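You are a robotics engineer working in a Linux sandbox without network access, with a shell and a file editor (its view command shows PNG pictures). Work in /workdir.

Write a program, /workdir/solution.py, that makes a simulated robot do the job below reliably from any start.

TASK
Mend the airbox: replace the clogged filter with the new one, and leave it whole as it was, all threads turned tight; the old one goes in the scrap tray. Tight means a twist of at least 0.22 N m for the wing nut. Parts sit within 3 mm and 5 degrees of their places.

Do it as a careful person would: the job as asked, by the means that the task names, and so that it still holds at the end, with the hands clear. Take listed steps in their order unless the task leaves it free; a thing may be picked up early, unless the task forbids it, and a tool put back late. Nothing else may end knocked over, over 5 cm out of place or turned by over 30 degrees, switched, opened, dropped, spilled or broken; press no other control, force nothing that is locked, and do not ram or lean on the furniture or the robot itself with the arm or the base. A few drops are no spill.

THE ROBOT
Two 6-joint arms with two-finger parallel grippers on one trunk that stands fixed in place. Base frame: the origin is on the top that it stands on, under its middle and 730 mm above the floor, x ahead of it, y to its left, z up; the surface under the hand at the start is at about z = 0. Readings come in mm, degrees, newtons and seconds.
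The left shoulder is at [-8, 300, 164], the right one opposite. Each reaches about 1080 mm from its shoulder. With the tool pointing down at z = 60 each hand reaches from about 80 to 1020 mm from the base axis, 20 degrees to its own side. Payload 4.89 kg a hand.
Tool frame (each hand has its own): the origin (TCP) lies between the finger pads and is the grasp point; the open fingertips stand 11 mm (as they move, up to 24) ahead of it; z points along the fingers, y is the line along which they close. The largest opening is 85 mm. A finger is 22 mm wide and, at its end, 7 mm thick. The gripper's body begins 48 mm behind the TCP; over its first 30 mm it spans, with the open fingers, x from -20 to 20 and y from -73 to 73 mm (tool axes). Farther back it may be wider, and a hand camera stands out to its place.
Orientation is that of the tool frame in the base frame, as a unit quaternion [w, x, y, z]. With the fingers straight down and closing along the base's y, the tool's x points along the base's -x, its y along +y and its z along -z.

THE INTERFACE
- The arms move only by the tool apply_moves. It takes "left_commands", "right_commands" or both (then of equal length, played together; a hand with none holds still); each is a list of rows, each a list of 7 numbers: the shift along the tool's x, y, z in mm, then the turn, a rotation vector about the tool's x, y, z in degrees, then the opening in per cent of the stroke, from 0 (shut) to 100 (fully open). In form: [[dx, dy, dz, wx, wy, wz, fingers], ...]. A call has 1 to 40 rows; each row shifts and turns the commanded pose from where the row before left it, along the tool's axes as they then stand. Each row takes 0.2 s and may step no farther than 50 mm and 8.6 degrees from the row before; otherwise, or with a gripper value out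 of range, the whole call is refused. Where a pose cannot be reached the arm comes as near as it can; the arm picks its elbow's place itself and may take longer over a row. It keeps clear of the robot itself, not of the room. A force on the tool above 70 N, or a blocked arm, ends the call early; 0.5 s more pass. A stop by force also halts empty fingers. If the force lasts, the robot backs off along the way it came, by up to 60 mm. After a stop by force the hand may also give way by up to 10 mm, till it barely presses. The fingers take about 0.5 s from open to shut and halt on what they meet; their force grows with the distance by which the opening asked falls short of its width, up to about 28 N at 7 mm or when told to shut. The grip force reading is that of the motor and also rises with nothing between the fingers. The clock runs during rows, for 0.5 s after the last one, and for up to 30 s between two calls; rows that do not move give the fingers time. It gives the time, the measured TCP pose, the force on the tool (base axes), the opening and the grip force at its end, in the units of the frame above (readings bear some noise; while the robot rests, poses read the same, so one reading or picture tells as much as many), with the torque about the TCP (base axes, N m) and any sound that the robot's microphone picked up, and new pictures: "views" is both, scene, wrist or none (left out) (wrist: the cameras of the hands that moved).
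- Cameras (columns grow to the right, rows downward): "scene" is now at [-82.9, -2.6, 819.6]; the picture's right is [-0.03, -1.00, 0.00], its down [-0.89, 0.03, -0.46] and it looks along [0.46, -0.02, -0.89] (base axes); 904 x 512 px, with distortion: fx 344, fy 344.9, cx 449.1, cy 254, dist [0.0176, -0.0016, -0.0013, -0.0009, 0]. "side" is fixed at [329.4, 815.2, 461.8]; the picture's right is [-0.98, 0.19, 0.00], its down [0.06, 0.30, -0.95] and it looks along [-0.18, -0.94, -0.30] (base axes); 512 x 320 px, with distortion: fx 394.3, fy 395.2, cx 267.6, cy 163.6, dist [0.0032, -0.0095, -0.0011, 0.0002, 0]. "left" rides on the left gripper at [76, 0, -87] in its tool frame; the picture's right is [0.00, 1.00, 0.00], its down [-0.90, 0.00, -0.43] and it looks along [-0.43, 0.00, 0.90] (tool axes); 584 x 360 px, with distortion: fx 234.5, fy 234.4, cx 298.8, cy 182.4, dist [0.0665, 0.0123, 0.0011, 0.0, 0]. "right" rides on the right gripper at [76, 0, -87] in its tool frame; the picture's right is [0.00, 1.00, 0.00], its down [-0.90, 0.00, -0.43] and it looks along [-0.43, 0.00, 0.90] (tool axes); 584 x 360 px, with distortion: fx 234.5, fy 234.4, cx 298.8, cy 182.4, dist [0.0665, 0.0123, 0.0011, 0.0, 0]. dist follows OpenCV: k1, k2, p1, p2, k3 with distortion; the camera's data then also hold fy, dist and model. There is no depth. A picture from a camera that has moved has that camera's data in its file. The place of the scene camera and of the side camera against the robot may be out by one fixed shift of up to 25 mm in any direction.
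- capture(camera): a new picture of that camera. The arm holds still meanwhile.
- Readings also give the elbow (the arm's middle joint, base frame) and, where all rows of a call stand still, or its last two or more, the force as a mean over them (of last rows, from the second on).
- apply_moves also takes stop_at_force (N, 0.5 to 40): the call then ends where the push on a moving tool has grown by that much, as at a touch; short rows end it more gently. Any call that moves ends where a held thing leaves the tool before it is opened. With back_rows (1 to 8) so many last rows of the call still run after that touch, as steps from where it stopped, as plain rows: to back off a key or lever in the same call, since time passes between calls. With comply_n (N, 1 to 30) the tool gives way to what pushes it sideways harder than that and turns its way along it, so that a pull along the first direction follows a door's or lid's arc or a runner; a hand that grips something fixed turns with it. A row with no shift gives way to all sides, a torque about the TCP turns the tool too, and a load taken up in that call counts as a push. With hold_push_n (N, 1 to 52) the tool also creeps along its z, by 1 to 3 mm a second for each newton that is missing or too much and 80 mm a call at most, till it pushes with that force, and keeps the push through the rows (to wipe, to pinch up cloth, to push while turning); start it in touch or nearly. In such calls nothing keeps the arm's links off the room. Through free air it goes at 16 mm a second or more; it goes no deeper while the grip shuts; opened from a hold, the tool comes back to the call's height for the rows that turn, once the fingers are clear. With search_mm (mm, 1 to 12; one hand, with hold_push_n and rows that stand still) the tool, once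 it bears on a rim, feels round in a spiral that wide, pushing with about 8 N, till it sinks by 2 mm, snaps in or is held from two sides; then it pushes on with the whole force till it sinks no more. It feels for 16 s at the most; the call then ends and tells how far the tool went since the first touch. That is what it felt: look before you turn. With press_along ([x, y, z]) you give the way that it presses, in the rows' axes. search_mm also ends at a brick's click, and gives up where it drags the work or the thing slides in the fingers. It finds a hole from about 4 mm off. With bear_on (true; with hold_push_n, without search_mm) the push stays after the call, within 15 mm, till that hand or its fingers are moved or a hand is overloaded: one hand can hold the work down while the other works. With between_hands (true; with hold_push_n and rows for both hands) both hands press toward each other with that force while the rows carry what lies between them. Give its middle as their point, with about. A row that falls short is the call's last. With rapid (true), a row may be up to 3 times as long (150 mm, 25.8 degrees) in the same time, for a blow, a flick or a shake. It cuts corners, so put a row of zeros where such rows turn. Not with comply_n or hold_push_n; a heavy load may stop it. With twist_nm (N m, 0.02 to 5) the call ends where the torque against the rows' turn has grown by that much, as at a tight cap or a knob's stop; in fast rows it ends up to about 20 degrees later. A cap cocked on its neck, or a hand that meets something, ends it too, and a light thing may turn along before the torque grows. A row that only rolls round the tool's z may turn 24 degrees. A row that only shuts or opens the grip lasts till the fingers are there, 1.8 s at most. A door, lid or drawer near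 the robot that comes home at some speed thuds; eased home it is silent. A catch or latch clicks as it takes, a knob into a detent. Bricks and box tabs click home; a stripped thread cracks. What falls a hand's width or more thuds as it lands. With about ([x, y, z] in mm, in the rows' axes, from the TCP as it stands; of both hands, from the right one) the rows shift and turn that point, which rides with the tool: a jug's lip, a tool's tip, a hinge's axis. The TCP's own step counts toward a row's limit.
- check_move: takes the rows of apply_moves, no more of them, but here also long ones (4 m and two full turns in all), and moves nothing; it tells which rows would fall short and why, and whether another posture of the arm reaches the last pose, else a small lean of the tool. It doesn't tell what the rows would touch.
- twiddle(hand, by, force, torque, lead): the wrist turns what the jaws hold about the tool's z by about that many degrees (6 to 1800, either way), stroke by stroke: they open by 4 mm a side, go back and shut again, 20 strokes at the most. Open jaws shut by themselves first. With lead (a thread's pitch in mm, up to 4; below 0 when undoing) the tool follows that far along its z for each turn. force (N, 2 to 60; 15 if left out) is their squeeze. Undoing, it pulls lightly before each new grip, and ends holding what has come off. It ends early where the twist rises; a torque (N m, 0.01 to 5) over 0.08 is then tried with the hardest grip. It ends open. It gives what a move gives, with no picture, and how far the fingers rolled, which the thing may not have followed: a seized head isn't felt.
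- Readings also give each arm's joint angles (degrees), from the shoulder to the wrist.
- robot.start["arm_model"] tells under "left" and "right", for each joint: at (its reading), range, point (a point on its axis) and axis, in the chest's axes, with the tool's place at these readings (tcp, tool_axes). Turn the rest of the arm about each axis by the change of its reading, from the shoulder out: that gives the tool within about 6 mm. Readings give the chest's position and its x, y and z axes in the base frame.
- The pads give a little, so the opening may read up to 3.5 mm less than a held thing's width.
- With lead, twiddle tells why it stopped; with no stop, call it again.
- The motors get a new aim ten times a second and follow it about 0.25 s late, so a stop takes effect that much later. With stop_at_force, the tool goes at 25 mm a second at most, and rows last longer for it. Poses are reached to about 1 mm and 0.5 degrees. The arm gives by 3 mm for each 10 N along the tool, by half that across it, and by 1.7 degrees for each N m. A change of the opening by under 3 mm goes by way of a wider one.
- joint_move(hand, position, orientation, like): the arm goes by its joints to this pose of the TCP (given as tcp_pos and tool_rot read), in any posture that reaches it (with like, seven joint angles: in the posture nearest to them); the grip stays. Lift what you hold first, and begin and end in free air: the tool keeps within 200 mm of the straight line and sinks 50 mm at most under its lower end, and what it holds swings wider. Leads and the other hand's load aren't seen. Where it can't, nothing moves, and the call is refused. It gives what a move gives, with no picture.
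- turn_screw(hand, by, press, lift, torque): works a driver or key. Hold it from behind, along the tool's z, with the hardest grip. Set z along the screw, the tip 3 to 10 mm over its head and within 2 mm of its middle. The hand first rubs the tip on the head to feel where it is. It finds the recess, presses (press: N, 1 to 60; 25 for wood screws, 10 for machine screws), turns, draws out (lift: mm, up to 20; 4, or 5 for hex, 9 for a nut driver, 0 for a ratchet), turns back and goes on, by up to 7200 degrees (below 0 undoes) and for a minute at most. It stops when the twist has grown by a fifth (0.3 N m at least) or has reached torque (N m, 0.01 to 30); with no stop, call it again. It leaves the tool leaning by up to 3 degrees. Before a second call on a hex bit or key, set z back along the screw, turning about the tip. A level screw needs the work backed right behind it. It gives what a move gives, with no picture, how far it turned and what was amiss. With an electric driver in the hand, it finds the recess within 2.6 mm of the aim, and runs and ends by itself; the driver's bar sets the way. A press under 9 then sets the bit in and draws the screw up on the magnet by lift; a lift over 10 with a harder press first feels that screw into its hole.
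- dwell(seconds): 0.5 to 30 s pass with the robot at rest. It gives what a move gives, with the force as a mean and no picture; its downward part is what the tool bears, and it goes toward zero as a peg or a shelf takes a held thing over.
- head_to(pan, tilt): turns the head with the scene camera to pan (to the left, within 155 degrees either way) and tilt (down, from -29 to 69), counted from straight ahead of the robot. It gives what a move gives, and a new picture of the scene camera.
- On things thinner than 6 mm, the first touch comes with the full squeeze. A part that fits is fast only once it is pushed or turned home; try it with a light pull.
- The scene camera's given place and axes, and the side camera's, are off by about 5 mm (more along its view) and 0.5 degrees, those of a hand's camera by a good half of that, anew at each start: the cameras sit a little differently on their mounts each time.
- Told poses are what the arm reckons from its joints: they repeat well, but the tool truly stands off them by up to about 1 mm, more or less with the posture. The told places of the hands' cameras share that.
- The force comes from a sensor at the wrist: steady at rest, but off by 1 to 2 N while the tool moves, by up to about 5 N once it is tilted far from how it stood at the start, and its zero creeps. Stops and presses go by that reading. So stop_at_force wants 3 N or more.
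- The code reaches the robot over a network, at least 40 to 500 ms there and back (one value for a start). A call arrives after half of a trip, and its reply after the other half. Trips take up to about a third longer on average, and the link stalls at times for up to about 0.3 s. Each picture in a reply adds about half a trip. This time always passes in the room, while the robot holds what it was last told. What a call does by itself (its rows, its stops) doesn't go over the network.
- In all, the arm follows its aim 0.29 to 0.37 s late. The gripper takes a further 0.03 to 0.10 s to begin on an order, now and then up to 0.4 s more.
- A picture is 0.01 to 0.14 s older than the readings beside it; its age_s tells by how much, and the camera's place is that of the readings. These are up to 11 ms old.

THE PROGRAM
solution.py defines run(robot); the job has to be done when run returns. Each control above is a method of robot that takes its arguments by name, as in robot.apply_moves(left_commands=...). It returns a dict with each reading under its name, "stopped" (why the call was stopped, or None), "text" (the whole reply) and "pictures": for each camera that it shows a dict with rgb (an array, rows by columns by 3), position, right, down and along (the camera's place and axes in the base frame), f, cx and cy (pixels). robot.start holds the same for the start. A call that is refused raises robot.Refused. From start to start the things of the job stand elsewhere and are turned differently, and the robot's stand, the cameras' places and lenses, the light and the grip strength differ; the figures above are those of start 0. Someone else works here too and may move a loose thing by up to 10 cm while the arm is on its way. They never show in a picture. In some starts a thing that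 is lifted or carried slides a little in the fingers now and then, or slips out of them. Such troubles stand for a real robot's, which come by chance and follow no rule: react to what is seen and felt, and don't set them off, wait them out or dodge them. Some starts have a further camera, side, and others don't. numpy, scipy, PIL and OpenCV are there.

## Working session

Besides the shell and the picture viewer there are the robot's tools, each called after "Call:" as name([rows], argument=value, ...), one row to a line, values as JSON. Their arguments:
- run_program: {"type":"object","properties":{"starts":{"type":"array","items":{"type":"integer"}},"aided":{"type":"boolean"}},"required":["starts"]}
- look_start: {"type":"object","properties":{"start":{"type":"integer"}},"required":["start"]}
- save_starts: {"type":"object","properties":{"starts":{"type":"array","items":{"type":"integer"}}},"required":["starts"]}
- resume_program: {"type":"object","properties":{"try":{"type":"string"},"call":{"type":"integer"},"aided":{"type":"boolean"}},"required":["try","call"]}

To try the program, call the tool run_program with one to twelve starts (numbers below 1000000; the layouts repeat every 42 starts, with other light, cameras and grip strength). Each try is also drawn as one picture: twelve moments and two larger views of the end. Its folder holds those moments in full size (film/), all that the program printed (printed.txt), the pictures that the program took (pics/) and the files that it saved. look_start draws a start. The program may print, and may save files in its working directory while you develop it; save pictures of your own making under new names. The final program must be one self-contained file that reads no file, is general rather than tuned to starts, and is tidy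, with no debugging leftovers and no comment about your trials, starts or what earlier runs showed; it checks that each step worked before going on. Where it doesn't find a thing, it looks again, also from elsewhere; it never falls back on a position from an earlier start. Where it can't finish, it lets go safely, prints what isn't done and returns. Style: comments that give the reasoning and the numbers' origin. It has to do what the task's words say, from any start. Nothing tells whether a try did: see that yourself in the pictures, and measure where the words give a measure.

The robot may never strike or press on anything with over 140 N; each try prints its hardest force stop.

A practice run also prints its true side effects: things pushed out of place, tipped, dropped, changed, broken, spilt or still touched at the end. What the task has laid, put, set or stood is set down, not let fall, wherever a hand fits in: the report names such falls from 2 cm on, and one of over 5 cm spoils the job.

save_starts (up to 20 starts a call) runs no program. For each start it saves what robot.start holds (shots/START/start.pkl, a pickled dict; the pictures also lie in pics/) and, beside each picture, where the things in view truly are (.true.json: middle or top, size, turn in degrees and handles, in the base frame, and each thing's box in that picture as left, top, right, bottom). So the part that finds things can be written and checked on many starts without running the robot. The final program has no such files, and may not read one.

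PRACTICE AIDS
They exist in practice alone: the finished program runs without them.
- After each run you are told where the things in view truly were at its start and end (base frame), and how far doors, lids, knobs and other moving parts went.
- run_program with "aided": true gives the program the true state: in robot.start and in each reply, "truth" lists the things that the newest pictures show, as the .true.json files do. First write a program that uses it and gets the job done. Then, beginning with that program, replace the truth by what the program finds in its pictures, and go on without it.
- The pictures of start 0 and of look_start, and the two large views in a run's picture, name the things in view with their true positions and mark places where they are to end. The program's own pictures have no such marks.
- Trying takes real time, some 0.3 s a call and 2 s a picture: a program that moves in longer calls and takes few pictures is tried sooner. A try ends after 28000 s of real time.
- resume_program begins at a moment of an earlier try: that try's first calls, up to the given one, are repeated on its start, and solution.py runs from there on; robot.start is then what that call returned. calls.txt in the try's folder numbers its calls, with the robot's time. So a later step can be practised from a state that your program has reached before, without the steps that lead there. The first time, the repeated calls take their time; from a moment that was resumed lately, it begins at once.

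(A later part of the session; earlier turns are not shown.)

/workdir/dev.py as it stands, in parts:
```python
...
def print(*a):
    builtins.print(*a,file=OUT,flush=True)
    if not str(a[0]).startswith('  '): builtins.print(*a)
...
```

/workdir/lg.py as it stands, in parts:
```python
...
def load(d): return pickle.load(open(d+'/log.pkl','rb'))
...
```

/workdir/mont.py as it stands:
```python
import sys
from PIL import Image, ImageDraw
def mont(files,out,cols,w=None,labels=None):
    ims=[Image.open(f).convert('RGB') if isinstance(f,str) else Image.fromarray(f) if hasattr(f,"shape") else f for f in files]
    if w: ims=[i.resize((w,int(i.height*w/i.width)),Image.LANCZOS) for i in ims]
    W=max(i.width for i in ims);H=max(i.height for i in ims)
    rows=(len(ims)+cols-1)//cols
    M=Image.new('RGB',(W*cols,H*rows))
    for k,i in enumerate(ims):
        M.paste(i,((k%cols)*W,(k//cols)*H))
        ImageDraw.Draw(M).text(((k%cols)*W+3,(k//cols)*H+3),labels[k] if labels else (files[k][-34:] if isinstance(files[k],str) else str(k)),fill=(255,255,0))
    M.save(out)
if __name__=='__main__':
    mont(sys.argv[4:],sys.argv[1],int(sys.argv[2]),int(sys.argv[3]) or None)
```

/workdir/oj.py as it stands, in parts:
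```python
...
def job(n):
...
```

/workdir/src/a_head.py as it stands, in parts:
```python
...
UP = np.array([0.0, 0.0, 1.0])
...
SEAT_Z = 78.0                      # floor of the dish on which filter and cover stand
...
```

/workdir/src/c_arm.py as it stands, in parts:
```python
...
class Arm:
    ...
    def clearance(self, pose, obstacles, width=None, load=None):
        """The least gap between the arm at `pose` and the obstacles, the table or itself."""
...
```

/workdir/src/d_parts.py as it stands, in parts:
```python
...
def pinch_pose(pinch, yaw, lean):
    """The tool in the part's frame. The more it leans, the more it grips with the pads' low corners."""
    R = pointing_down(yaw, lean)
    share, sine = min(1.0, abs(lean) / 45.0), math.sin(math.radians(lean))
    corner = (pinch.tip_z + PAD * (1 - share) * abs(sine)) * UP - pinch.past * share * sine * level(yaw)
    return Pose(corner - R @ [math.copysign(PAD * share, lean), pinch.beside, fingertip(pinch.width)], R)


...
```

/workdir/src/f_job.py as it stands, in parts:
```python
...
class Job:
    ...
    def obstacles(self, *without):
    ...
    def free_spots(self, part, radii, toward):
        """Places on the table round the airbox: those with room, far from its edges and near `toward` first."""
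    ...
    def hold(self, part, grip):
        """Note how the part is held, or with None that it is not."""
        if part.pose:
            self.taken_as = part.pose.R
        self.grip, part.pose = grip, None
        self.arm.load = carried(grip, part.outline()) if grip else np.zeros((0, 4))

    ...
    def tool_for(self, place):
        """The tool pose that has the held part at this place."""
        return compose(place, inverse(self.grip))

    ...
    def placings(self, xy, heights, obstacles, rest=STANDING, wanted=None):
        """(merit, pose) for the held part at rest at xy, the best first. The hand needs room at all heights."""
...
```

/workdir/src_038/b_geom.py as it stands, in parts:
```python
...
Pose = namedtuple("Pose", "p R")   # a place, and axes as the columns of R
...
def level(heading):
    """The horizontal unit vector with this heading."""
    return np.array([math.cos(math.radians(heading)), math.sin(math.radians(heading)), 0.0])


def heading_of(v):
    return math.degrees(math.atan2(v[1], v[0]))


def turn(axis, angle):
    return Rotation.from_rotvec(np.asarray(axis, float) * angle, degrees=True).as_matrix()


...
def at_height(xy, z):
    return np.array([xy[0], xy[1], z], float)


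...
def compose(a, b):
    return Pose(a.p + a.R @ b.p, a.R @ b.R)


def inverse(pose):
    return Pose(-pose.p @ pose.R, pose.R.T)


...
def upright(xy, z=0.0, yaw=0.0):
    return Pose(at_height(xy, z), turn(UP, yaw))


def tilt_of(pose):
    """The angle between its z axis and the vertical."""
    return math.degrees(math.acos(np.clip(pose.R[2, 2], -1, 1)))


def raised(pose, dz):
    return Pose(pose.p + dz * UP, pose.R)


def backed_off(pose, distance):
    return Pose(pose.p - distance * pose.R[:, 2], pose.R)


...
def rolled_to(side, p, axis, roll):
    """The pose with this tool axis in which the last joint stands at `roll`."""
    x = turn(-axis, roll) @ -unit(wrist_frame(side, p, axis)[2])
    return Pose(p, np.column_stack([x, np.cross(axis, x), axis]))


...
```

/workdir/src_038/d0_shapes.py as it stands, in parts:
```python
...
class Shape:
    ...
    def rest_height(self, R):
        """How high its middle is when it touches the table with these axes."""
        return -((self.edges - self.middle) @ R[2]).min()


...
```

```bash
cd /workdir && cat src/e_eyes.py; cat dev.py dev_slip.py ed.py
```

```text
# ---------------------------------------------------------------------------- seeing

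TABLE_TINT = np.array([0.30, -0.17])       # ln(R/G), ln(B/G) of the table, give or take a cast of 0.07

# Each colour's range of ln(R/G), ln(B/G) and ln(brightness), all less the table's own.
RANGES = {RED: [(0.28, 2.0), (0.14, 0.6), (-3, 1)], ORANGE: [(0.4, 1.5), (-1.0, -0.16), (-3, 1)],
          YELLOW: [(-0.1, 0.25), (-1.2, -0.22), (-3, 1)], BROWN: [(0.04, 0.12), (0.05, 0.11), (-1.2, -0.2)],
          BLACK: [(-0.25, -0.06), (0.03, 0.2), (-4, -0.45)], BLUE: [(-0.8, -0.36), (0.38, 0.8), (-1.2, 0.4)],
          PAPER: [(-0.2, -0.09), (0.06, 0.14), (0.1, 1.5)], TABLE: [(-0.02, 0.02), (-0.02, 0.02), (-0.6, 0.3)],
          METAL: [(-0.25, -0.07), (0.07, 0.25), (-1.0, 1.5)], HOLLOW: [(-0.25, 0.4), (-1.2, 0.2), (-4, -0.1)]}
FRINGE = np.float32([0.03, 0.03, 0.12])    # how softly the ranges end
GRAIN = 4.0                                # the squared slope that a picture's noise alone gives


def camera_pose(picture):
    return Pose(np.array(picture["position"]), np.column_stack([picture[name] for name in ("right", "down", "along")]))


def sample(image, u, v):
    return cv2.remap(image, u.reshape(-1, u.shape[-1]), v.reshape(-1, v.shape[-1]),
                     cv2.INTER_LINEAR).reshape(u.shape + image.shape[2:])


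class View:
    """One picture from a hand's camera, which truly sits `offset` (tool axes) off its told place."""

    def __init__(self, picture, tool, width, offset, links, page):
        self.picture, self.tool, self.offset = picture, tool, offset
        self.axes = camera_pose(picture).R
        rgb = picture["rgb"].astype(np.float32)
        self.open = np.float32(~self.hidden_by(self.fingers(width)))
        self.blocked, self.page = self.hidden_by(self.discs(links)), self.hidden_by(page)
        logs = np.log(cv2.GaussianBlur(rgb, (0, 0), 0.8) + 6)
        tint = np.dstack([logs[..., 0] - logs[..., 1], logs[..., 2] - logs[..., 1], logs.mean(axis=2)])
        self.tint = tint - self.table_colour(tint[self.open > 0][::7])
        self.slopes = [self.structure(rgb, blur) for blur in (1.0, 2.5)]
        self.maps = {}

    @property
    def position(self):
        return self.picture["position"] + self.tool.R @ self.offset

    def project(self, P):
        x, y, z = np.moveaxis((P - self.position).astype(np.float32) @ self.axes.astype(np.float32), -1, 0)
        z = np.maximum(z, 0.4 * np.hypot(x, y) + 1e-3)      # what is behind the camera lands far outside
        x, y = x / z, y / z
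        k1, k2, p1, p2, k3 = map(float, self.picture["dist"])
        rr = np.minimum(x * x + y * y, 2.5)
        gain = 1 + rr * (k1 + rr * (k2 + rr * k3)) + 2 * (p1 * y + p2 * x)
        return (float(self.picture["cx"]) + float(self.picture["f"]) * (x * gain + p2 * rr),
                float(self.picture["cy"]) + float(self.picture["fy"]) * (y * gain + p1 * rr))

    def hidden_by(self, solids):
        """Where in the picture there is one of these convex solids, each given by points."""
        mask = np.zeros(self.picture["rgb"].shape[:2], np.uint8)
        for points in solids:
            cv2.fillConvexPoly(mask, cv2.convexHull(np.column_stack(self.project(points)).astype(np.int32)), 1)
        return mask > 0

    def fingers(self, width):
        """The pads, their links and the gripper's body."""
        tip, inner = fingertip(width), width / 2 - 0.5
        pad = [*product((-12, 12), (inner, inner + 9), (tip + 1, tip - 38))]
        link = [*product((-14, 9), (inner + 3, inner + 24), (tip - 34,)), *product((-20, 15), (inner, 75), (-55,))]
        body = [*product((-30, 20), (0, 75), (-53, -80))]
        return [self.tool.p + np.multiply(corners, [1, s, 1]) @ self.tool.R.T
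                for corners in (pad, link, body) for s in (1, -1)]

    def discs(self, chain):
        """The outlines of those balls that are before the camera."""
        ring = np.array([level(h) for h in range(0, 360, 30)])
        return [ball[:3] + ball[3] * Rotation.align_vectors([ray], [UP])[0].apply(ring)
                for ball, ray in zip(chain, chain[:, :3] - self.position) if unit(ray) @ self.axes[:, 2] > 0.4]

    @staticmethod
    def table_colour(tints):
        """The common colour next to the table's usual one. Coming from the red side passes the walls by."""
        colour = np.append(TABLE_TINT, 0)
        for reach in (0.05, 0.035, 0.025, 0.02, 0.02, 0.02, 0.02, 0.02):
            weights = np.exp(-0.5 * np.sum((tints[:, :2] - colour[:2]) ** 2, axis=1) / reach ** 2) + 1e-12
            colour = weights @ tints / weights.sum()
        return colour.astype(np.float32)

    @staticmethod
    def structure(rgb, blur):
        """The products of the slopes in u and v, summed over the colours."""
        smooth = blur * cv2.GaussianBlur(rgb, (0, 0), blur)
        du, dv = np.gradient(smooth, axis=1), np.gradient(smooth, axis=0)
        return np.dstack([(du * du).sum(axis=2), (du * dv).sum(axis=2), (dv * dv).sum(axis=2)])

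    def likeness(self, colour):
        low, high = np.float32(RANGES[colour]).T
        return np.exp(-0.5 * (((self.tint - np.clip(self.tint, low, high)) / FRINGE) ** 2).sum(axis=2))

    def evidence(self, colour):
        """From -1 (not this colour) to 1; 0 behind the hand."""
        if colour not in self.maps:
            like = self.likeness(colour)
            if colour == PAPER:            # the carpet is as white, but has no red drawings on it
                red = self.likeness(RED)
                near = [cv2.dilate(cv2.blur(x, (5, 5)), np.ones((81, 81), np.uint8)) for x in (like, red)]
                like = np.maximum(like, red) * near[0] * near[1]
            self.maps[colour] = np.where(self.blocked, like, 2 * like - 1) * self.open
            if colour == METAL:            # leaflet, robot and carpet are as pale; only the carpet is that wide
                wide = cv2.dilate(cv2.erode(like, np.ones((35, 35), np.uint8)), np.ones((49, 49), np.uint8))
                self.maps[colour][self.page | self.blocked | (wide > 0.5)] = 0
        return self.maps[colour]

    def coverage(self, shape, p, R, count):
        """For each of many poses, how well the shape's colours are there and end with it, up to 1."""
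        spots, normals, colours = shape.spots[:count], shape.normals[:count], shape.colours[:count]
        rays = np.einsum("si,sij->sj", self.position - p, R)[:, None] - spots
        cosines = np.einsum("sni,ni->sn", rays, normals) / np.linalg.norm(rays, axis=2)
        facing, grazing = np.maximum(cosines, 0), np.maximum(1 - np.abs(cosines) / 0.6, 0)
        shown = np.minimum(facing.mean(axis=1) / 0.22, 1)      # a sheet seen edge-on tells little
        if METAL in colours:               # its upright faces only mirror what it stands on
            facing = facing * np.clip(1.5 * R[:, 2] @ normals.T, 0.1, 1)

        def mean_evidence(points, weights, least):
            u, v = self.project(p[:, None] + points @ R.transpose(0, 2, 1))
            seen = np.zeros(u.shape)
            for colour in set(colours):
                own = colours == colour
                seen[:, own] = sample(self.evidence(colour), u[:, own], v[:, own])
            return (weights * np.maximum(seen, least)).sum(axis=1) / (weights.sum(axis=1) + 0.01)
        # A wider patch of the same colour would also fill a halo just outside the outline.
        halo = spots + normals * shape.size / 7
        return 1.25 * shown * (mean_evidence(spots, facing, -1) - 0.7 * mean_evidence(halo, grazing, 0))

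    def contour(self, shape, pose):
        """The shape's edges that show from here: places (own frame), normals and lengths in the picture."""
        rays = (self.position - pose.p) @ pose.R - shape.edges
        fronts = (np.einsum("nki,ni->nk", shape.flanks, rays) > 0).sum(axis=1)
        shown = shape.ridge & (fronts == 1) | shape.crease & (fronts == 2)
        ends = shape.edges[shown] + np.multiply.outer([-0.5, 0.5], shape.spans[shown])
        u, v = self.project(pose.p + ends @ pose.R.T)
        du, dv = u[1] - u[0], v[1] - v[0]
        length = np.hypot(du, dv) + 1e-6
        return shape.edges[shown], -dv / length, du / length, length * sample(self.open, u, v).min(axis=0)

    def sharpness(self, contour, p, R, blur):
        """For poses near the contour's, the mean of ln(slope across its edges / slope along them)."""
        edges, a, b, weights = contour
        if not weights.any():
            return np.zeros(len(p))
        slopes = sample(self.slopes[blur], *self.project(p[:, None] + edges @ R.transpose(0, 2, 1)))
        across = np.einsum("snk,kn->sn", slopes, [a * a, 2 * a * b, b * b])
        along = slopes[..., 0] + slopes[..., 2] - across
        return 0.5 * np.log((across + GRAIN) / (along + GRAIN)) @ weights / (weights.sum() + 20)

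    def outline_score(self, shape, pose):
        return self.sharpness(self.contour(shape, pose), pose.p[None], pose.R[None], 0)[0]


def coverage(shape, views, p, R, count=150):
    """A view that shows the thing counts in full; one that doesn't may be blocked, and counts less."""
    scores = np.array([view.coverage(shape, p, R, count) for view in views])
    return np.where(scores > 0, scores, 0.3 * scores).sum(axis=0)


def refine(shape, views, pose, spread, rounds, fine, frame=None, caution=0.0):
    """Improve a pose by the cross-entropy method: by the colours, or if `fine` by the edges.

    `spread` tells how unsure are the shift and the turn in `frame` (base axes at the shape's
    middle if left out) and, if it goes on, the camera's offset. `caution` is what a change by
    the spread costs. Gives the pose and the change of that offset.
    """
    spread = np.pad(np.array(spread, float), (0, 9 - len(spread)))
    rng, mean, root = np.random.default_rng(0), np.zeros(9), np.diag(spread)
    pivot, axes = frame or (shape.middle_at(pose), np.eye(3))

    def poses(trials):
        turns = Rotation.from_rotvec(trials[:, 3:6] @ axes.T, degrees=True).as_matrix()
        return pivot + trials[:, :3] @ axes.T + turns @ (pose.p - pivot), turns @ pose.R
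    for done in range(rounds):
        steps = np.vstack([np.zeros(9), rng.standard_normal((47, 9)) @ root])
        trials = mean + steps
        p, R = poses(trials)
        early = done < rounds // 3
        score = -caution * np.sum((trials / (spread + 1e-9)) ** 2, axis=1)
        if early or not fine:
            score += coverage(shape, views, p, R)
        for view in views if fine else ():
            shifted = p - trials[:, 6:] @ view.tool.R.T
            score += view.sharpness(view.contour(shape, Pose(shifted[0], R[0])), shifted, R, int(early))
        elite = steps[np.argsort(-score)[:8]]
        mean = mean + elite.mean(axis=0)
        root = np.linalg.qr(np.vstack([math.sqrt(0.4) * root, math.sqrt(0.6 / 8) * elite]), mode="r")
    p, R = poses(mean[None])
    return Pose(p[0], R[0]), mean[6:]


def certainty(shape, views, pose):
    """Colours times edges, summed over the views: about 1 for each that shows it well."""
    total = 0.0
    for view in views:
        colours = view.coverage(shape, pose.p[None], pose.R[None], 300)[0]
        total += colours * (max(view.outline_score(shape, pose), 0.0) if colours > 0 else 0.15)
    return total


def grid(middle, reach, step):
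    """Points on the table within `reach`."""
    ticks = np.arange(-(reach // step), reach // step + 1) * step
    points = np.array([(x, y, 0.0) for x, y in product(ticks, ticks) if math.hypot(x, y) <= reach])
    return points + at_height(middle, 0)


def locate(shape, views, middles, attitudes, spread, tries=6):
    """The best (certainty, pose) that starts with the shape's middle at one of these places.

    `attitudes` are (axes, height to add). The likeliest few, no two alike, are refined.
    """
    guesses = []
    for R, height in attitudes:
        p = middles + height * UP - R @ shape.middle
        for count, keep in ((30, 100), (200, 20)):
            scores = coverage(shape, views, p, np.broadcast_to(R, (len(p), 3, 3)), count)
            best = np.argsort(-scores)[:keep]
            p, scores = p[best], scores[best]
        guesses += [(score, Pose(place, R)) for score, place in zip(scores, p)]
    chosen = []
    for _, pose in sorted(guesses, key=lambda guess: -guess[0]):
        twins = [other for other in chosen
                 if np.linalg.norm(shape.middle_at(pose) - shape.middle_at(other)) < shape.size / 2]
        if len(chosen) < tries and len(twins) < tries // 2 and all(angle_between(pose.R, other.R) > 40 for other in twins):
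            chosen.append(pose)
    found = []
    for pose in chosen:
        rough, _ = refine(shape, views, pose, spread, 9, fine=False)
        pose, _ = refine(shape, views, rough, 0.7 * np.array(spread), 21, fine=True)
        found.append((certainty(shape, views, pose), pose))
    return max(found, key=lambda item: item[0])


def squared_up(pose, yaw):
    """A round part's pose with its x axis at this yaw, or if it lies, with its y axis level."""
    z = pose.R[:, 2]
    y = unit(np.cross(z, level(yaw)) if abs(z[2]) > 0.9 else np.cross(UP, z))
    return Pose(pose.p, np.column_stack([np.cross(y, z), y, z]))


def right_way_round(shape, views, pose):
    """A filter's outline is the same end for end, but its top is closed and its foot a ring round a hollow."""
    rings = np.array([[r * level(h) for h in range(0, 360, 15)] for r in (9.5, 21.5)])
    for view, z in product(views if HOLLOW in shape.colours else (), (0.0, FILTER_H)):
        end = pose.p + z * pose.R[:, 2]
        u, v = view.project(end + rings @ pose.R.T)
        if unit(view.position - end) @ unit(end - shape.middle_at(pose)) > 0.4 and sample(view.open, u, v).mean() > 0.8:
            inner, outer = np.median(sample(view.tint, u, v), axis=1)
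            closed = np.linalg.norm(inner - outer) < 0.35      # under 0.15 on the top, over 0.7 on the foot
            return pose if closed == (z > 0) else compose(pose, Pose(FILTER_H * UP, turn(level(0), 180)))
    return pose


class Eyes:
    """Finds the things with the hands' cameras, whose places are known far better than the others'."""

    def __init__(self, robot, arms):
        self.robot, self.arms = robot, arms
        pictures = robot.start["pictures"]
        self.mounts = {arm.side: compose(inverse(camera_pose(pictures[arm.side])), arm.pose) for arm in arms}
        self.offsets = {arm.side: np.zeros(3) for arm in arms}
        self.page = []                     # the leaflet's points, once it is found
        self.overview = [self.view(arm, pictures[arm.side]) for arm in arms]     # the views of the whole table

    def view(self, arm, picture):
        """The tool's pose is taken from the camera's: the arm may have crept since its last reading."""
        links = [MAST] + [base_balls(each.side, posture(each.side, each.aim)) for each in self.arms]
        tool = compose(camera_pose(picture), self.mounts[arm.side])
        return View(picture, tool, arm.width, self.offsets[arm.side], np.vstack(links), self.page)

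    def look(self, arm):
        return self.view(arm, self.robot.capture(camera=arm.side)["pictures"][arm.side])

    def find_standing(self, shape, z, least, yaws=(0,)):
        """Where on the whole table a thing stands, by the overview; None if that is less sure than `least`."""
        step = min(shape.size / 5, 40)
        spread = (step / 2, step / 2, 0, 0, 0, (yaws[-1] - yaws[0]) / len(yaws) / 2)
        attitudes = [(turn(UP, yaw), z + shape.middle[2]) for yaw in yaws]
        sure, pose = locate(shape, self.overview, grid((150, 0), 680, step), attitudes, spread)
        return pose if sure > least else None

    def find_leaflet(self):
        """None if it does not show well, which it does from anywhere before the robot."""
        shape = leaflet_shape()
        pose = self.find_standing(shape, 0.0, 1.4, range(0, 360, 20))
        if pose:
            self.page = [pose.p + (shape.middle + 1.03 * (shape.edges - shape.middle)) @ pose.R.T]
        return pose

    def find_stud(self, cover, nut, views):
        """The nut's pose, exactly, from views at opposite rolls. These also tell how the camera sits."""
        pose, _ = refine(cover.shape, views, cover.pose, (6, 6), 9, fine=False)
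        for size in (2.5, 1.0):
            pose, change = refine(cover.shape, views, pose, (size, size, 0, 0, 0, 0, size, size, size), 30,
                                  fine=True, caution=0.002)
            views[0].offset += change      # all views of that camera share this array
        nuts = [upright(pose.p, COVER_TOP, yaw) for yaw in range(0, 180, 3)]     # it mirrors the red: go by its edges
        edges = [np.mean([view.outline_score(nut.shape, each) for view in views]) for each in nuts]
        if max(edges) < 0.4 or certainty(cover.shape, views, pose) < 0.2 * len(views):     # half of what is usual
            raise Trouble("cover and wing nut are not where they seemed to be")
        return nuts[np.argmax(edges)]

    def find_table(self):
        """The least and the greatest x and y of the table top, on which the robot stands square."""
        points = np.array([[(x, y, 0.0) for x in range(-800, 801, 10)] for y in range(-800, 801, 10)])
        votes = sum(sample(view.likeness(TABLE) * view.open, *view.project(points)) > 0.7 for view in self.overview)
        bare = points[cv2.morphologyEx(np.uint8(votes > 1), cv2.MORPH_OPEN, np.ones((7, 7), np.uint8)) > 0, :2]
        if not len(bare):
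            raise Trouble("the table does not show")
        return bare.min(axis=0), bare.max(axis=0)

    def find_fallen(self, part, views, places, stud, hint):
        """(certainty, pose) of a part that rests at one of these places, on the airbox, or as `hint` has it."""
        shape, step = part.shape, part.shape.size / 6
        attitudes = [(R, shape.rest_height(R)) for R in part.attitudes]
        found = [locate(shape, views, places, attitudes, (step / 2, step / 2, 0, 0, 0, 8), 10),
                 (certainty(shape, views, hint), hint)]
        if min(apart(place, stud) for place in places) < 2 * step:
            perches = np.vstack([grid(stud, 16, 4) + z * UP for z in np.arange(part.seat_z, STUD_TOP + 5, 4.0)])
            found.append(locate(shape, views, perches, [(R, z) for R, z in attitudes if R[2, 2] > 0.9],
                                (2, 2, 2, 3, 3, 8)))
        sure, pose = max(found, key=lambda item: item[0])
        propped = pose
        for size in (2.0, 1.0):
            spread = np.repeat([size, math.degrees(2 * size / shape.size)], 3)
            propped, _ = refine(shape, views, propped, spread, 24, fine=True, caution=0.004)
        # Left free to tilt, the small nut fits up to a third better even where it lies flat.
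        if certainty(shape, views, propped) > (1.35 if METAL in shape.colours else 1.0) * sure:
            sure, pose = certainty(shape, views, propped), propped
        return sure, right_way_round(shape, views, pose)

    def find_again(self, part, view, on_stud):
        """(certainty, pose) of a part that may sit higher on the stud, or have been pushed along the table."""
        shape, before = part.shape, part.pose
        middle, step = shape.middle_at(before), shape.size / 8
        turns = range(-80, 81, 20) if METAL in shape.colours or tilt_of(before) > 8 else [0]
        spread = (1, 1, 8) if on_stud else (step / 2, step / 2, 0, 0, 0, 8 * (len(turns) > 1))
        pose, _ = refine(shape, [view], before, np.multiply(spread, 0.6), 24, fine=True, caution=0.002)
        sure = certainty(shape, [view], pose)
        if METAL in shape.colours:         # it may mirror the table; its edges still give over 0.7, bare table 0.2
            sure = max(sure, view.outline_score(shape, pose) - 0.35)
        found = [(sure + 0.1, pose)]       # a tie goes to the old place
        if not on_stud:                    # it is pushed by 100 mm at most
            found.append(locate(shape, [view], grid(middle, 110, step),
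                                [(turn(UP, yaw) @ before.R, middle[2]) for yaw in turns], spread, 8))
        sure, pose = max(found, key=lambda item: item[0])
        return sure, right_way_round(shape, [view], pose)

    def in_hand(self, part, view, grip):
        """(certainty, grip) of a held part: it can slide and swivel along the pads, but not across."""
        tool, found = view.tool, []
        for slide in (0.0, 6.0, 14.0, -8.0):
            pose = raised(compose(tool, grip), -slide)
            pose, _ = refine(part.shape, [view], pose, (1.2, 0.6, 3, 0, 3), 39, fine=True,
                             frame=backed_off(tool, -12), caution=0.01)
            seen = compose(inverse(tool), pose)
            found.append((certainty(part.shape, [view], pose) - 0.004 * abs(slide), Pose(np.where([1, 0, 1], seen.p, grip.p), seen.R)))
        return max(found, key=lambda item: item[0])
import pickle,builtins,sys,functools,traceback
np.set_printoptions(precision=1,suppress=True,linewidth=200)
OUT=open('out.txt','w');LOG=[];JOB=[None]
def print(*a):
    builtins.print(*a,file=OUT,flush=True)
    if not str(a[0]).startswith('  '): builtins.print(*a)
def _f(x):
    if isinstance(x,Pinch): return f'P{x.width}/{x.tip_z}'
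    if isinstance(x,Pose): return f"{np.round(x.p,1)}/y{heading_of(x.R[:,0]):.0f}/t{tilt_of(x):.0f}"
    if isinstance(x,Part): return x.name
    if isinstance(x,(float,np.floating)): return f"{x:.2f}"
    if isinstance(x,tuple): return '('+', '.join(_f(y) for y in x)+')'
    if isinstance(x,(list,View,Shape,range)) or callable(x): return '.'
    if isinstance(x,np.ndarray) and x.size>3: return '.'
    return str(x)
def _trace(cls,*names):
    for name in names:
        def make(fn,name):
            def w(self,*a,**k):
                r='RAISED'
                try: r=fn(self,*a,**k);return r
                finally:
                    j=JOB[0];arm=j and (j.arm or j.arms[0])
                    print('  ',arm and arm.reply['t'],f'#{len(LOG)-1}',name,*[_f(x) for x in a],'->',_f(r),'' if cls is Eyes or not arm else f"@{_f(arm.pose)} w{arm.width} r{arm.roll:.0f} F{arm.force} T{arm.twist}")
            return w
        setattr(cls,name,make(getattr(cls,name),name))
_view=Eyes.view
def view(self,arm,picture):
    v=_view(self,arm,picture);f=sys._getframe(1)
    tags=[]
    while f and f.f_code.co_name!='run':
        n=f.f_code.co_name
        if n[0] not in '<_' and n not in('w','look','bring'): tags.append(n+(' '+f.f_locals['part'].name if isinstance(f.f_locals.get('part'),Part) else ''))
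        f=f.f_back
    links=np.vstack([MAST]+[base_balls(e.side,posture(e.side,e.aim)) for e in self.arms])
    LOG.append(('/'.join(tags[:3]) or 'start',dict(pictures={arm.side:picture},truth=TRUTH[0]),dict(side=arm.side,p=v.tool.p,R=v.tool.R,w=arm.width,t=arm.reply['t'],links=links,page=self.page,offset=v.offset)))
    return v
Eyes.view=view;TRUTH=[None]
_trace(Eyes,'find_standing','find_stud','find_fallen','find_again','in_hand')
_trace(Job,'take','approach','close_on','lift','carry','stand','look_closely','is_on_thread','let_go','screw_on','fit','search','make_way')
_follow=Arm.follow
def follow(self,path,rest=0,**o):
    N[0]+=1
    try: return _follow(self,path,rest,**o)
    finally:
        if 'search_mm' in o: print('   SPIRAL',self.reply['text'][:300].replace('\n',' | '))
        elif self.reply.get('stopped') or 'sound' in self.reply['text']: print('   stop',self.reply['t'],_f(self.pose),(self.reply['stopped'] or '')[:90],[l for l in self.reply['text'].split('\n') if 'sound' in l])
Arm.follow=follow
_settle=Arm.settle;SET=[]
def settle(self,goal,*a):
    t=self.reply['t'];n=N[0];_settle(self,goal,*a);SET.append((N[0]-n,*(self.pose.p-goal.p),angle_between(self.pose.R,goal.R)))
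Arm.settle=settle;N=[0]
_init=Job.__init__
def init(self,robot): _init(self,robot);JOB[0]=self
Job.__init__=init
run_job=run
class Spy:
    def __init__(s,r): s.r=r
    def __getattr__(s,k): return getattr(s.r,k)
    def capture(s,**k): r=s.r.capture(**k);TRUTH[0]=r.get('truth');return r
def run(robot):
    try: run_job(Spy(robot))
    except SystemExit: pass
    except Exception: print(traceback.format_exc())
    finally:
        if JOB[0]: print('   offsets',JOB[0].eyes.offsets,'stud',JOB[0].stud)
        pickle.dump(LOG,open('log.pkl','wb'));pickle.dump(SET,open('set.pkl','wb'))
# natural-like forced slips: open the fingers U(2,14) s after a grip
import random
SL=dict(T=None,n=0,rnd=None,part=None)
_hold=Job.hold
def hold(self,part,grip):
    if SL['rnd'] is None: SL['rnd']=random.Random(SEED+int(self.eyes.overview[0].picture['rgb'].sum()))
    r=SL['rnd']
    if grip is not None and self.grip is None and SL['n']<MOST and r.random()<CHANCE[self.parts.index(part)]:
        SL['T']=self.arm.reply['t']+r.uniform(*WHEN);SL['part']=part
    if grip is None: SL['T']=None
    _hold(self,part,grip)
Job.hold=hold
_follow2=Arm.follow
def follow(self,path,rest=0,**o):
    path=list(path)
    if SL['T'] and len(self.load) and path and 'hold_push_n' not in o:
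        t=self.reply['t']+.5;a=self.aim
        for k,b in enumerate(path[:36]):
            t+=max(.2,np.linalg.norm(b.p-a.p)/25 if 'stop_at_force' in o else 0);a=b
            if t>SL['T']:
                part=path[:k+3];rows=self.commands(part);key=next(iter(rows))
                for row in rows[key][k:]: row[6]=min(100,(self.width+14)/.85)
                self.reply=self.robot.apply_moves(**rows,**o);self.aim=self.pose if self.reply['stopped'] else part[-1]
                SL['T']=None;SL['n']+=1
                print('FORCED',SL['part'].name,_f(JOB[0].held_at()))
                self.load=np.zeros((0,4));self.opening=self.width;_follow2(self,[],6);JOB[0].grip=None
                raise Slipped('it slipped out of the fingers')
    return _follow2(self,path,rest,**o)
Arm.follow=follow
def sub(path,a,b):
    s=open(path).read();assert s.count(a)==1,(path,s.count(a),a);open(path,'w').write(s.replace(a,b))
def cut(path,a,b,new):
    "replace from a up to (not incl.) b"
    s=open(path).read();i=s.index(a);j=s.index(b,i+1) if b else len(s);open(path,'w').write(s[:i]+new+s[j:])
h='src/a_head.py';g='src/b_geom.py';c='src/c_arm.py';sh='src/d0_shapes.py';d='src/d_parts.py';e='src/e_eyes.py';f='src/f_job.py'
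```

```bash
cd /workdir && grep -v "^   stop\|find_again\|in_hand" runs/046_start21/out.txt | cut -c1-190 | tail -60
```

```text
wing nut: it needs a better grip
   1045.1 #82 lift wing nut -> None @[157.3  73.   73.3]/y126/t158 w38.0 r-2 F[-0.1 -0.3  0.2] T0.01
   1048.0 #82 carry wing nut [164.6  60.5   9.2]/y-144/t112 35.00 -> True @[155.9  72.8  62.3]/y126/t158 w38.0 r-2 F[ 0.4 -0.4  1.2] T-0.02
   1058.8 #82 stand wing nut [164.6  60.5   9.2]/y-144/t112 -> None @[143.6  89.9  77.4]/y126/t158 w60.0 r-2 F[ 0.3 -0.8  0.6] T0.0
   1058.8 #83 let_go wing nut -> [164.9  60.5   9.2] @[143.6  89.9  77.4]/y126/t158 w60.0 r-2 F[ 0.3 -0.8  0.6] T0.0
   1058.8 #83 make_way wing nut -> None @[143.6  89.9  77.4]/y126/t158 w60.0 r-2 F[ 0.3 -0.8  0.6] T0.0
   1062.2 #83 approach wing nut . -> (P38.0/-3.5, [156.1  72.8  26.6]/y126/t158) @[143.7  89.8  77.2]/y126/t158 w61.9 r-2 F[ 0.2 -0.5  0.9] T0.0
   1073.5 #85 close_on wing nut P38.0/-3.5 -> None @[156.3  72.8  26.8]/y126/t158 w38.0 r-2 F[ 0.3 -0.3  1.1] T-0.01
   1076.0 #85 lift wing nut -> None @[156.   73.1  57.2]/y126/t158 w38.0 r-2 F[ 0.3 -0.3  0. ] T-0.03
   1076.0 #85 take wing nut -> None @[156.   73.1  57.2]/y126/t158 w38.0 r-2 F[ 0.3 -0.3  0. ] T-0.03
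   1076.0 #85 screw_on wing nut -> RAISED @[156.   73.1  57.2]/y126/t158 w38.0 r-2 F[ 0.3 -0.3  0. ] T-0.03
wing nut: it needs a better grip
   1077.6 #85 lift wing nut -> None @[156.3  73.   72.2]/y126/t158 w38.0 r-2 F[ 0.3 -0.9 -0.1] T0.0
   1080.6 #85 carry wing nut [164.6  60.5   9.2]/y-144/t112 35.00 -> True @[155.7  73.6  62. ]/y126/t158 w38.0 r-2 F[ 0.5 -0.4  0.4] T0.0
   1091.1 #85 stand wing nut [164.6  60.5   9.2]/y-144/t112 -> None @[143.5  89.8  77.7]/y126/t158 w60.0 r-2 F[ 0.4 -0.4  0.7] T-0.02
   1091.1 #86 let_go wing nut -> [164.5  61.    9.2] @[143.5  89.8  77.7]/y126/t158 w60.0 r-2 F[ 0.4 -0.4  0.7] T-0.02
   1091.1 #86 make_way wing nut -> None @[143.5  89.8  77.7]/y126/t158 w60.0 r-2 F[ 0.4 -0.4  0.7] T-0.02
   1094.6 #86 approach wing nut . -> (P38.0/-3.5, [155.7  73.2  26.6]/y126/t158) @[142.9  90.6  77.1]/y126/t158 w61.9 r-2 F[ 0.3 -0.7  0.5] T0.02
   1112.7 #88 close_on wing nut P38.0/-3.5 -> None @[155.8  73.3  27.1]/y126/t158 w38.0 r-2 F[ 0.4 -0.6  0.9] T0.0
   1115.7 #88 lift wing nut -> RAISED @[155.7  73.6  57.6]/y126/t158 w0.0 r-2 F[ 0.  -0.7  0.7] T0.01
   1115.7 #88 take wing nut -> RAISED @[155.7  73.6  57.6]/y126/t158 w0.0 r-2 F[ 0.  -0.7  0.7] T0.01
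wing nut: it slipped out of the fingers
   1121.5 #88 let_go wing nut -> [155.7  73.6  57.6] @[143.6  90.9 108.5]/y126/t158 w22.0 r-2 F[ 0.8 -0.6  0.3] T-0.03
   1136.5 #90 find_fallen wing nut . . [129.9 -99.9 194.8] [130.  -99.9 164. ]/y0/t0 -> (2.42, [161.3  67.    7.1]/y-147/t92) 
   1150.1 #92 find_fallen wing nut . . [129.9 -99.9 194.8] [161.3  67.    7.1]/y-147/t92 -> (2.90, [161.3  67.    7.1]/y-147/t92) 
   1150.1 #92 look_closely wing nut [161.3  67.    7.1]/y-147/t92 -> True @[155.7  74.2  85.5]/y38/t180 w85.1 r-90 F[-0.2  0.4 -0.3] T-0.01
   1150.1 #92 search wing nut [155.7  73.6  57.6] -> None @[155.7  74.2  85.5]/y38/t180 w85.1 r-90 F[-0.2  0.4 -0.3] T-0.01
   1150.1 #92 make_way wing nut -> None @[155.7  74.2  85.5]/y38/t180 w85.1 r-90 F[-0.2  0.4 -0.3] T-0.01
   1156.3 #92 approach wing nut . -> (P38.0/-3.5, [157.5  74.3  28.6]/y123/t177) @[158.2  76.7  83.8]/y123/t177 w62.3 r-6 F[-0.1 -0.1  0.1] T-0.01
   1166.8 #94 close_on wing nut P38.0/-3.5 -> RAISED @[158.7  73.1  33.7]/y123/t177 w12.3 r-6 F[-0.1  1.   9. ] T-0.02
   1166.8 #94 take wing nut -> RAISED @[158.7  73.1  33.7]/y123/t177 w12.3 r-6 F[-0.1  1.   9. ] T-0.02
wing nut: the fingers shut to 12.3 mm instead of 38.0
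   1173.4 #94 let_go wing nut -> [161.3  67.    7.1] @[157.8  76.7  83.6]/y124/t177 w34.0 r-6 F[ 0.   0.  -0.3] T-0.01
   1188.2 #96 find_fallen wing nut . . [129.9 -99.9 194.8] [130.  -99.9 164. ]/y0/t0 -> (1.70, [147.5  82.7   9.2]/y-88/t112) 
   1201.7 #98 find_fallen wing nut . . [129.9 -99.9 194.8] [147.5  82.7   9.2]/y-88/t112 -> (2.02, [147.5  82.7   9.2]/y-88/t112) 
   1201.7 #98 look_closely wing nut [147.5  82.7   9.2]/y-88/t112 -> True @[138.9  81.8  85.1]/y36/t180 w85.1 r-90 F[ 0.1 -0.1  0.3] T-0.03
   1201.7 #98 search wing nut [161.3  67.    7.1] -> None @[138.9  81.8  85.1]/y36/t180 w85.1 r-90 F[ 0.1 -0.1  0.3] T-0.03
   1201.7 #98 make_way wing nut -> None @[138.9  81.8  85.1]/y36/t180 w85.1 r-90 F[ 0.1 -0.1  0.3] T-0.03
   1210.8 #98 approach wing nut . -> (P38.0/-3.5, [132.4  82.2  26.6]/y-178/t158) @[111.2  81.5  77.3]/y-178/t158 w62.3 r75 F[-0.3  0.   1.7] T-0.01
   1225.5 #100 close_on wing nut P38.0/-3.5 -> RAISED @[131.3  81.7  31.1]/y-179/t158 w0.0 r70 F[-4.5  2.1 12.5] T0.05
   1225.5 #100 take wing nut -> RAISED @[131.3  81.7  31.1]/y-179/t158 w0.0 r70 F[-4.5  2.1 12.5] T0.05
wing nut: the fingers shut to 0.0 mm instead of 38.0
   1232.2 #100 let_go wing nut -> [147.5  82.7   9.2] @[111.9  81.8  78.1]/y-179/t158 w22.0 r74 F[0.1 0.1 1. ] T-0.03
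   1245.7 #102 find_fallen wing nut . . [129.9 -99.9 194.8] [130.  -99.9 164. ]/y0/t0 -> (1.68, [152.9  84.1   9.2]/y-62/t112) 
   1259.2 #104 find_fallen wing nut . . [129.9 -99.9 194.8] [152.9  84.1   9.2]/y-62/t112 -> (1.95, [152.3  83.6   9.2]/y-61/t112) 
   1259.2 #104 look_closely wing nut [152.9  84.1   9.2]/y-62/t112 -> True @[145.4  79.9  84.8]/y-144/t180 w85.1 r90 F[0.3 0.1 0.1] T-0.03
   1259.2 #104 search wing nut [147.5  82.7   9.2] -> None @[145.4  79.9  84.8]/y-144/t180 w85.1 r90 F[0.3 0.1 0.1] T-0.03
   1259.2 #104 make_way wing nut -> None @[145.4  79.9  84.8]/y-144/t180 w85.1 r90 F[0.3 0.1 0.1] T-0.03
   1266.0 #104 approach wing nut . -> (P38.0/3.5, [144.7  79.4  26. ]/y120/t180) @[145.6  79.9  81.5]/y120/t180 w62.3 r-6 F[ 0.4 -0.5  0.3] T-0.02
   1284.0 #106 close_on wing nut P38.0/3.5 -> None @[145.3  79.2  30.1]/y120/t180 w9.7 r-7 F[0.7 1.1 9. ] T-0.03
   1286.2 #106 lift wing nut -> None @[144.5  80.   52.8]/y120/t180 w9.7 r-7 F[ 0.  -0.1 -0.6] T-0.05
   1286.2 #106 take wing nut -> None @[144.5  80.   52.8]/y120/t180 w9.7 r-7 F[ 0.  -0.1 -0.6] T-0.05
   1286.2 #106 screw_on wing nut -> RAISED @[144.5  80.   52.8]/y120/t180 w9.7 r-7 F[ 0.  -0.1 -0.6] T-0.05
wing nut: it needs a better grip
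   1287.9 #106 lift wing nut -> None @[144.6  79.7  67.9]/y120/t180 w9.7 r-7 F[ 0.3 -0.1  0.1] T-0.04
   1291.9 #106 carry wing nut [166.9  63.    9.2]/y-121/t112 35.00 -> True @[166.5  63.1  61.3]/y60/t180 w9.7 r-68 F[0.1 0.2 0.2] T-0.01
   1301.5 #106 stand wing nut [166.9  63.    9.2]/y-121/t112 -> None @[166.6  63.1  86.1]/y60/t180 w31.5 r-68 F[ 0.2 -0.3  0.1] T-0.03
   1301.5 #107 let_go wing nut -> [166.6  63.    9.2] @[166.6  63.1  86.1]/y60/t180 w31.5 r-68 F[ 0.2 -0.3  0.1] T-0.03
Stopped: the wing nut could not be handled. Not done: screw the wing nut on tight
   offsets {'left': array([ 3.2,  1.5, -4.7]), 'right': array([0., 0., 0.])} stud [129.9 -99.9 194.8]
```

```bash
cd /workdir && cat > t50.py <<'EOF'
from oj import *
import sys
for n in [int(a) for a in sys.argv[1:]] or range(42):
    j=job(n);t0=time.time();out=[]
    part=j.nut
    # everything fitted, the old filter in the tray
    j.old.pose=upright(j.tray.p,4);j.new.pose=upright(j.stud,SEAT_Z)
    for tilt in (99,112):
      for yaw in (90,270):
        g=inverse(pinch_pose(part.fallen_pinch,yaw,-90))
        lying=Pose(np.array([250,30,8.]),turn(level(0),tilt))
        tool=compose(lying,inverse(g))
        if 180-tilt_of(tool)>60: continue
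        part.pose=lying
        j.arm.aim=rolled_to(j.arm.side,at_height((250,30),60),-UP,0)
        j.hold(part,g);j.arm.w=38;j.arm.opening=0
        rests=j.rests(part)
        spots=j.free_spots(part, range(170, 311, 20), j.stud)
        ob=j.obstacles()
        k=0;best=-99
        for s in spots:
            o=j.placings(s,(0,45),ob,rests[1])
            if o: k+=1;best=max(best,o[0][0])
        out.append(f'{tilt}/{yaw}: slant {180-tilt_of(j.tool_for(rests[1])):.0f} {k}/{len(spots)} best {best:.0f}')
    print(n,j.lay,out,f'{time.time()-t0:.1f}s',flush=True)
EOF
OMP_NUM_THREADS=1 python3 t50.py 21 10 18 25 27 41 0 3 17
```

```text
21 A ['99/270: slant 65 0/48 best -99', '112/270: slant 65 0/48 best -99'] 2.3s
10 A ['99/270: slant 65 1/59 best 1', '112/270: slant 65 1/59 best 1'] 3.0s
18 A ['99/270: slant 65 0/48 best -99', '112/270: slant 65 0/48 best -99'] 2.4s
25 A ['99/270: slant 65 4/59 best 8', '112/270: slant 65 4/59 best 8'] 3.1s
27 A ['99/270: slant 65 0/61 best -99', '112/270: slant 65 0/61 best -99'] 3.1s
41 A ['99/270: slant 65 0/43 best -99', '112/270: slant 65 0/43 best -99'] 2.2s
0 A ['99/270: slant 65 12/57 best 20', '112/270: slant 65 12/57 best 20'] 3.2s
3 B ['99/270: slant 65 68/70 best 26', '112/270: slant 65 68/70 best 26'] 3.8s
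17 C ['99/270: slant 65 107/119 best 26', '112/270: slant 65 107/119 best 26'] 6.5s
```

```bash
cd /workdir && cat > t50.py <<'EOF'
from oj import *
import sys
for n in [int(a) for a in sys.argv[1:]] or range(42):
    j=job(n);t0=time.time();out=[]
    part=j.nut
    j.old.pose=upright(j.tray.p,4);j.new.pose=upright(j.stud,SEAT_Z)
    g=inverse(pinch_pose(part.fallen_pinch,270,-90))
    part.pose=Pose(np.array([250,30,8.]),turn(level(0),112))
    j.arm.aim=rolled_to(j.arm.side,at_height((250,30),60),-UP,0)
    j.hold(part,g);j.arm.w=38;j.arm.opening=0
    ob=j.obstacles()
    for angle in (25,30,35):
      for radii in (range(170,311,20),range(110,451,20)):
        R=min((turn(j.grip.R[1], sense * angle) for sense in (1, -1)), key=lambda R: R[2] @ j.grip.R[2])
        rest=Pose(part.shape.rest_height(R) * UP - R @ part.shape.middle, R)
        spots=j.free_spots(part, radii, j.stud)
        k=0;best=(-99,None)
        for s in spots:
            o=j.placings(s,(0,45),ob,rest)
            if o: k+=1;best=max(best,(round(o[0][0]),tuple(s[:2].round())))
        out.append(f'{angle}: {k}/{len(spots)} {best[0]} {np.array(best[1])}')
    print(n,j.lay,out,f'{time.time()-t0:.1f}s',flush=True)
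EOF
OMP_NUM_THREADS=1 python3 t50.py 21 10 18 25 27 41 0
```

```text
21 A ['25: 0/48 -99 None', '25: 40/172 26 [553.  54.]', '30: 0/48 -99 None', '30: 46/172 26 [553.  54.]', '35: 5/48 8 [130. 110.]', '35: 54/172 26 [534.  47.]'] 16.3s
10 A ['25: 1/59 1 [235.  82.]', '25: 30/186 26 [553.  54.]', '30: 4/59 3 [235.  82.]', '30: 40/186 26 [553.  54.]', '35: 12/59 11 [166. 107.]', '35: 56/186 26 [534.  47.]'] 19.3s
18 A ['25: 0/48 -99 None', '25: 45/163 26 [553.  54.]', '30: 0/48 -99 None', '30: 53/163 26 [553.  54.]', '35: 4/48 3 [160.  67.]', '35: 62/163 26 [534.  47.]'] 15.7s
25 A ['25: 4/59 8 [245.  99.]', '25: 41/181 26 [573. -22.]', '30: 11/59 12 [245.  99.]', '30: 54/181 26 [553.  54.]', '35: 19/59 15 [245.  99.]', '35: 69/181 26 [553.  54.]'] 17.9s
27 A ['25: 0/61 -99 None', '25: 32/174 26 [573. -22.]', '30: 4/61 2 [188.  60.]', '30: 45/174 26 [553.  54.]', '35: 13/61 8 [188.  60.]', '35: 59/174 26 [553.  54.]'] 17.5s
41 A ['25: 0/43 -99 None', '25: 46/170 26 [553.  54.]', '30: 0/43 -99 None', '30: 52/170 26 [553.  54.]', '35: 5/43 8 [130. 110.]', '35: 62/170 26 [534.  47.]'] 15.9s
0 A ['25: 12/57 20 [255. 117.]', '25: 62/181 26 [573. -22.]', '30: 21/57 23 [255. 117.]', '30: 79/181 26 [475. 189.]', '35: 35/57 26 [255. 117.]', '35: 105/181 26 [475. 189.]'] 18.4s
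```

```bash
cd /workdir && cat > t51.py <<'EOF'
from oj import *
import sys
for n in [int(a) for a in sys.argv[1:]] or range(42):
    j=job(n);t0=time.time();out=[]
    part=j.nut
    j.old.pose=upright(j.tray.p,4);j.new.pose=upright(j.stud,SEAT_Z)
    g=inverse(pinch_pose(part.fallen_pinch,270,-90))
    part.pose=Pose(np.array([250,30,8.]),turn(level(0),112))
    j.arm.aim=rolled_to(j.arm.side,at_height((250,30),60),-UP,0)
    j.hold(part,g);j.arm.w=38;j.arm.opening=0
    ob=j.obstacles();print(n,'leaflet',j.leaflet.p,heading_of(j.leaflet.R[:,0]))
    for angle in (25,35):
        R=min((turn(j.grip.R[1], sense * angle) for sense in (1, -1)), key=lambda R: R[2] @ j.grip.R[2])
        rest=Pose(part.shape.rest_height(R) * UP - R @ part.shape.middle, R)
        spots=j.free_spots(part, range(110,451,20), j.stud)
        res=[]
        for s in spots:
            if s[0]>j.leaflet.p[0]+60: continue
            o=j.placings(s,(0,45),ob,rest)+j.placings(s,(0,45),ob,rest,15.001)
            if o:
                m,pl=max(o,key=lambda x:x[0]);tool=j.tool_for(pl)
                room=min(j.arm.clearance(t,ob,60) for t in (tool,raised(tool,45),backed_off(tool,55)))
                res.append((round(room),tuple(s[:2].round().astype(int).tolist()),round(heading_of(-tool.R[:,2]))))
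        print('  ',angle,len(res),sorted(res)[::-1][:9],flush=True)
EOF
OMP_NUM_THREADS=1 python3 t51.py 21 18 27 41 10
```

```text
21 leaflet [358.  -2.   0.] -85.0
   25 15 [(33, (284, 323), 15), (33, (277, 304), 15), (30, (270, 285), 15), (28, (355, 290), 105), (28, (335, 255), 60), (28, (263, 266), 30), (27, (345, 272), 30), (20, (257, 248), 45), (12, (325, 238), 75)]
   35 36 [(33, (345, 272), 45), (33, (284, 323), 15), (33, (277, 304), 15), (29, (270, 285), 15), (27, (335, 255), 60), (27, (263, 266), 30), (23, (130, 10), 60), (20, (355, 290), 105), (19, (257, 248), 45)]
18 leaflet [340.  12.   0.] -92.0
   25 12 [(33, (284, 323), 15), (33, (277, 304), 15), (29, (270, 285), 30), (28, (355, 290), 105), (26, (345, 272), 45), (22, (263, 266), 60), (13, (335, 255), 75), (8, (149, -208), -165), (8, (111, 8), 60)]
   35 32 [(33, (284, 323), 15), (33, (277, 304), 15), (31, (345, 272), 60), (28, (270, 285), 30), (23, (130, 10), 60), (22, (263, 266), 60), (22, (149, 8), 60), (20, (355, 290), 105), (20, (153, 28), 60)]
27 leaflet [375.  20.   0.] -100.0
   25 22 [(33, (284, 323), 15), (30, (277, 304), 30), (28, (355, 290), 105), (27, (270, 285), 60), (18, (263, 266), 60), (18, (168, 3), 60), (16, (111, 8), 45), (13, (345, 272), 105), (10, (174, 22), 60)]
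   35 50 [(33, (284, 323), 15), (29, (107, 28), 45), (28, (277, 304), 30), (28, (153, 28), 45), (27, (174, 22), 60), (27, (130, 30), 45), (26, (270, 285), 60), (23, (130, 10), 60), (22, (149, 8), 60)]
41 leaflet [356. -27.   0.] -89.00000000000001
   25 20 [(33, (345, 272), 15), (33, (335, 255), 30), (33, (284, 323), 15), (33, (277, 304), 0), (33, (270, 285), 0), (33, (263, 266), 15), (31, (257, 248), 30), (29, (325, 238), 45), (28, (355, 290), 105)]
   35 44 [(33, (345, 272), 15), (33, (335, 255), 30), (33, (284, 323), 15), (33, (277, 304), 0), (33, (270, 285), 0), (33, (263, 266), 15), (31, (257, 248), 30), (28, (325, 238), 45), (27, (406, 229), 105)]
10 leaflet [388.   7.   0.] -87.0
   25 21 [(33, (284, 323), 15), (33, (277, 304), 15), (33, (270, 285), 30), (30, (345, 272), 45), (29, (263, 266), 45), (28, (355, 290), 105), (21, (335, 255), 75), (18, (257, 248), 60), (10, (149, 8), 60)]
   35 59 [(33, (284, 323), 15), (33, (277, 304), 15), (33, (270, 285), 30), (29, (345, 272), 45), (29, (107, 28), 45), (28, (263, 266), 45), (27, (174, 22), 60), (23, (130, 10), 60), (22, (335, 255), 75)]
```

```bash
cd /workdir && cat lg.py | head -40; python3 - <<'EOF'
import pickle,numpy as np
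L=pickle.load(open('runs/046_start21/log.pkl','rb'))
for i in range(86,106):
    t,r,m=L[i];tr=r['truth']
    x=[(q.get('centre') or q.get('top'),q.get('yaw'),q.get('tilt')) for q in (tr or []) if 'nut' in q['name']]
    print(i,t,m['t'],x)
EOF
```

```text
import pickle,sys,glob,numpy as np
from mont import mont
def load(d): return pickle.load(open(d+'/log.pkl','rb'))
if __name__=='__main__':
    L=load(sys.argv[1]);tags=sys.argv[4].split(',') if len(sys.argv)>4 else None
    ims=[];lab=[]
    for tag,r,a in L:
        if tags and not any(t in tag for t in tags): continue
        for k,p in r['pictures'].items(): ims.append(p['rgb']);lab.append(tag)
    mont(ims,'v/a.png',int(sys.argv[2]),int(sys.argv[3]),lab)
86 has_moved wing nut/set_aside wing nut/let_go wing nut 1091.1 [([160.0, 68.0, 5.0], -143.0, 99)]
87 has_moved wing nut/take wing nut 1094.6 [([160.0, 68.0, 5.0], -143.0, 99)]
88 has_moved wing nut/take wing nut 1106.5 [([160.0, 68.0, 5.0], -143.0, 99)]
89 look_twice/search wing nut 1127.8 [([156.0, 75.0, 5.0], -146.0, 99)]
90 look_twice/search wing nut 1136.5 [([156.0, 75.0, 5.0], -146.0, 99)]
91 look_twice/look_closely wing nut/search wing nut 1141.2 [([156.0, 75.0, 5.0], -146.0, 99)]
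92 look_twice/look_closely wing nut/search wing nut 1150.1 [([156.0, 75.0, 5.0], -146.0, 99)]
93 has_moved wing nut/take wing nut 1156.3 [([156.0, 75.0, 5.0], -146.0, 99)]
94 has_moved wing nut/take wing nut 1161.5 [([156.0, 75.0, 5.0], -146.0, 99)]
95 look_twice/search wing nut 1179.3 [([138.0, 82.0, 5.0], -88.0, 112)]
96 look_twice/search wing nut 1188.2 [([138.0, 82.0, 5.0], -88.0, 112)]
97 look_twice/look_closely wing nut/search wing nut 1192.9 [([138.0, 82.0, 5.0], -88.0, 112)]
98 look_twice/look_closely wing nut/search wing nut 1201.7 [([138.0, 82.0, 5.0], -88.0, 112)]
99 has_moved wing nut/take wing nut 1210.8 [([138.0, 82.0, 5.0], -88.0, 112)]
100 has_moved wing nut/take wing nut 1216.1 [([138.0, 82.0, 5.0], -88.0, 112)]
101 look_twice/search wing nut 1236.8 [([145.0, 79.0, 5.0], -62.0, 112)]
102 look_twice/search wing nut 1245.7 [([145.0, 79.0, 5.0], -62.0, 112)]
103 look_twice/look_closely wing nut/search wing nut 1250.4 [([145.0, 79.0, 5.0], -62.0, 112)]
104 look_twice/look_closely wing nut/search wing nut 1259.2 [([145.0, 79.0, 5.0], -62.0, 112)]
105 has_moved wing nut/take wing nut 1266.0 [([145.0, 79.0, 5.0], -62.0, 112)]
```

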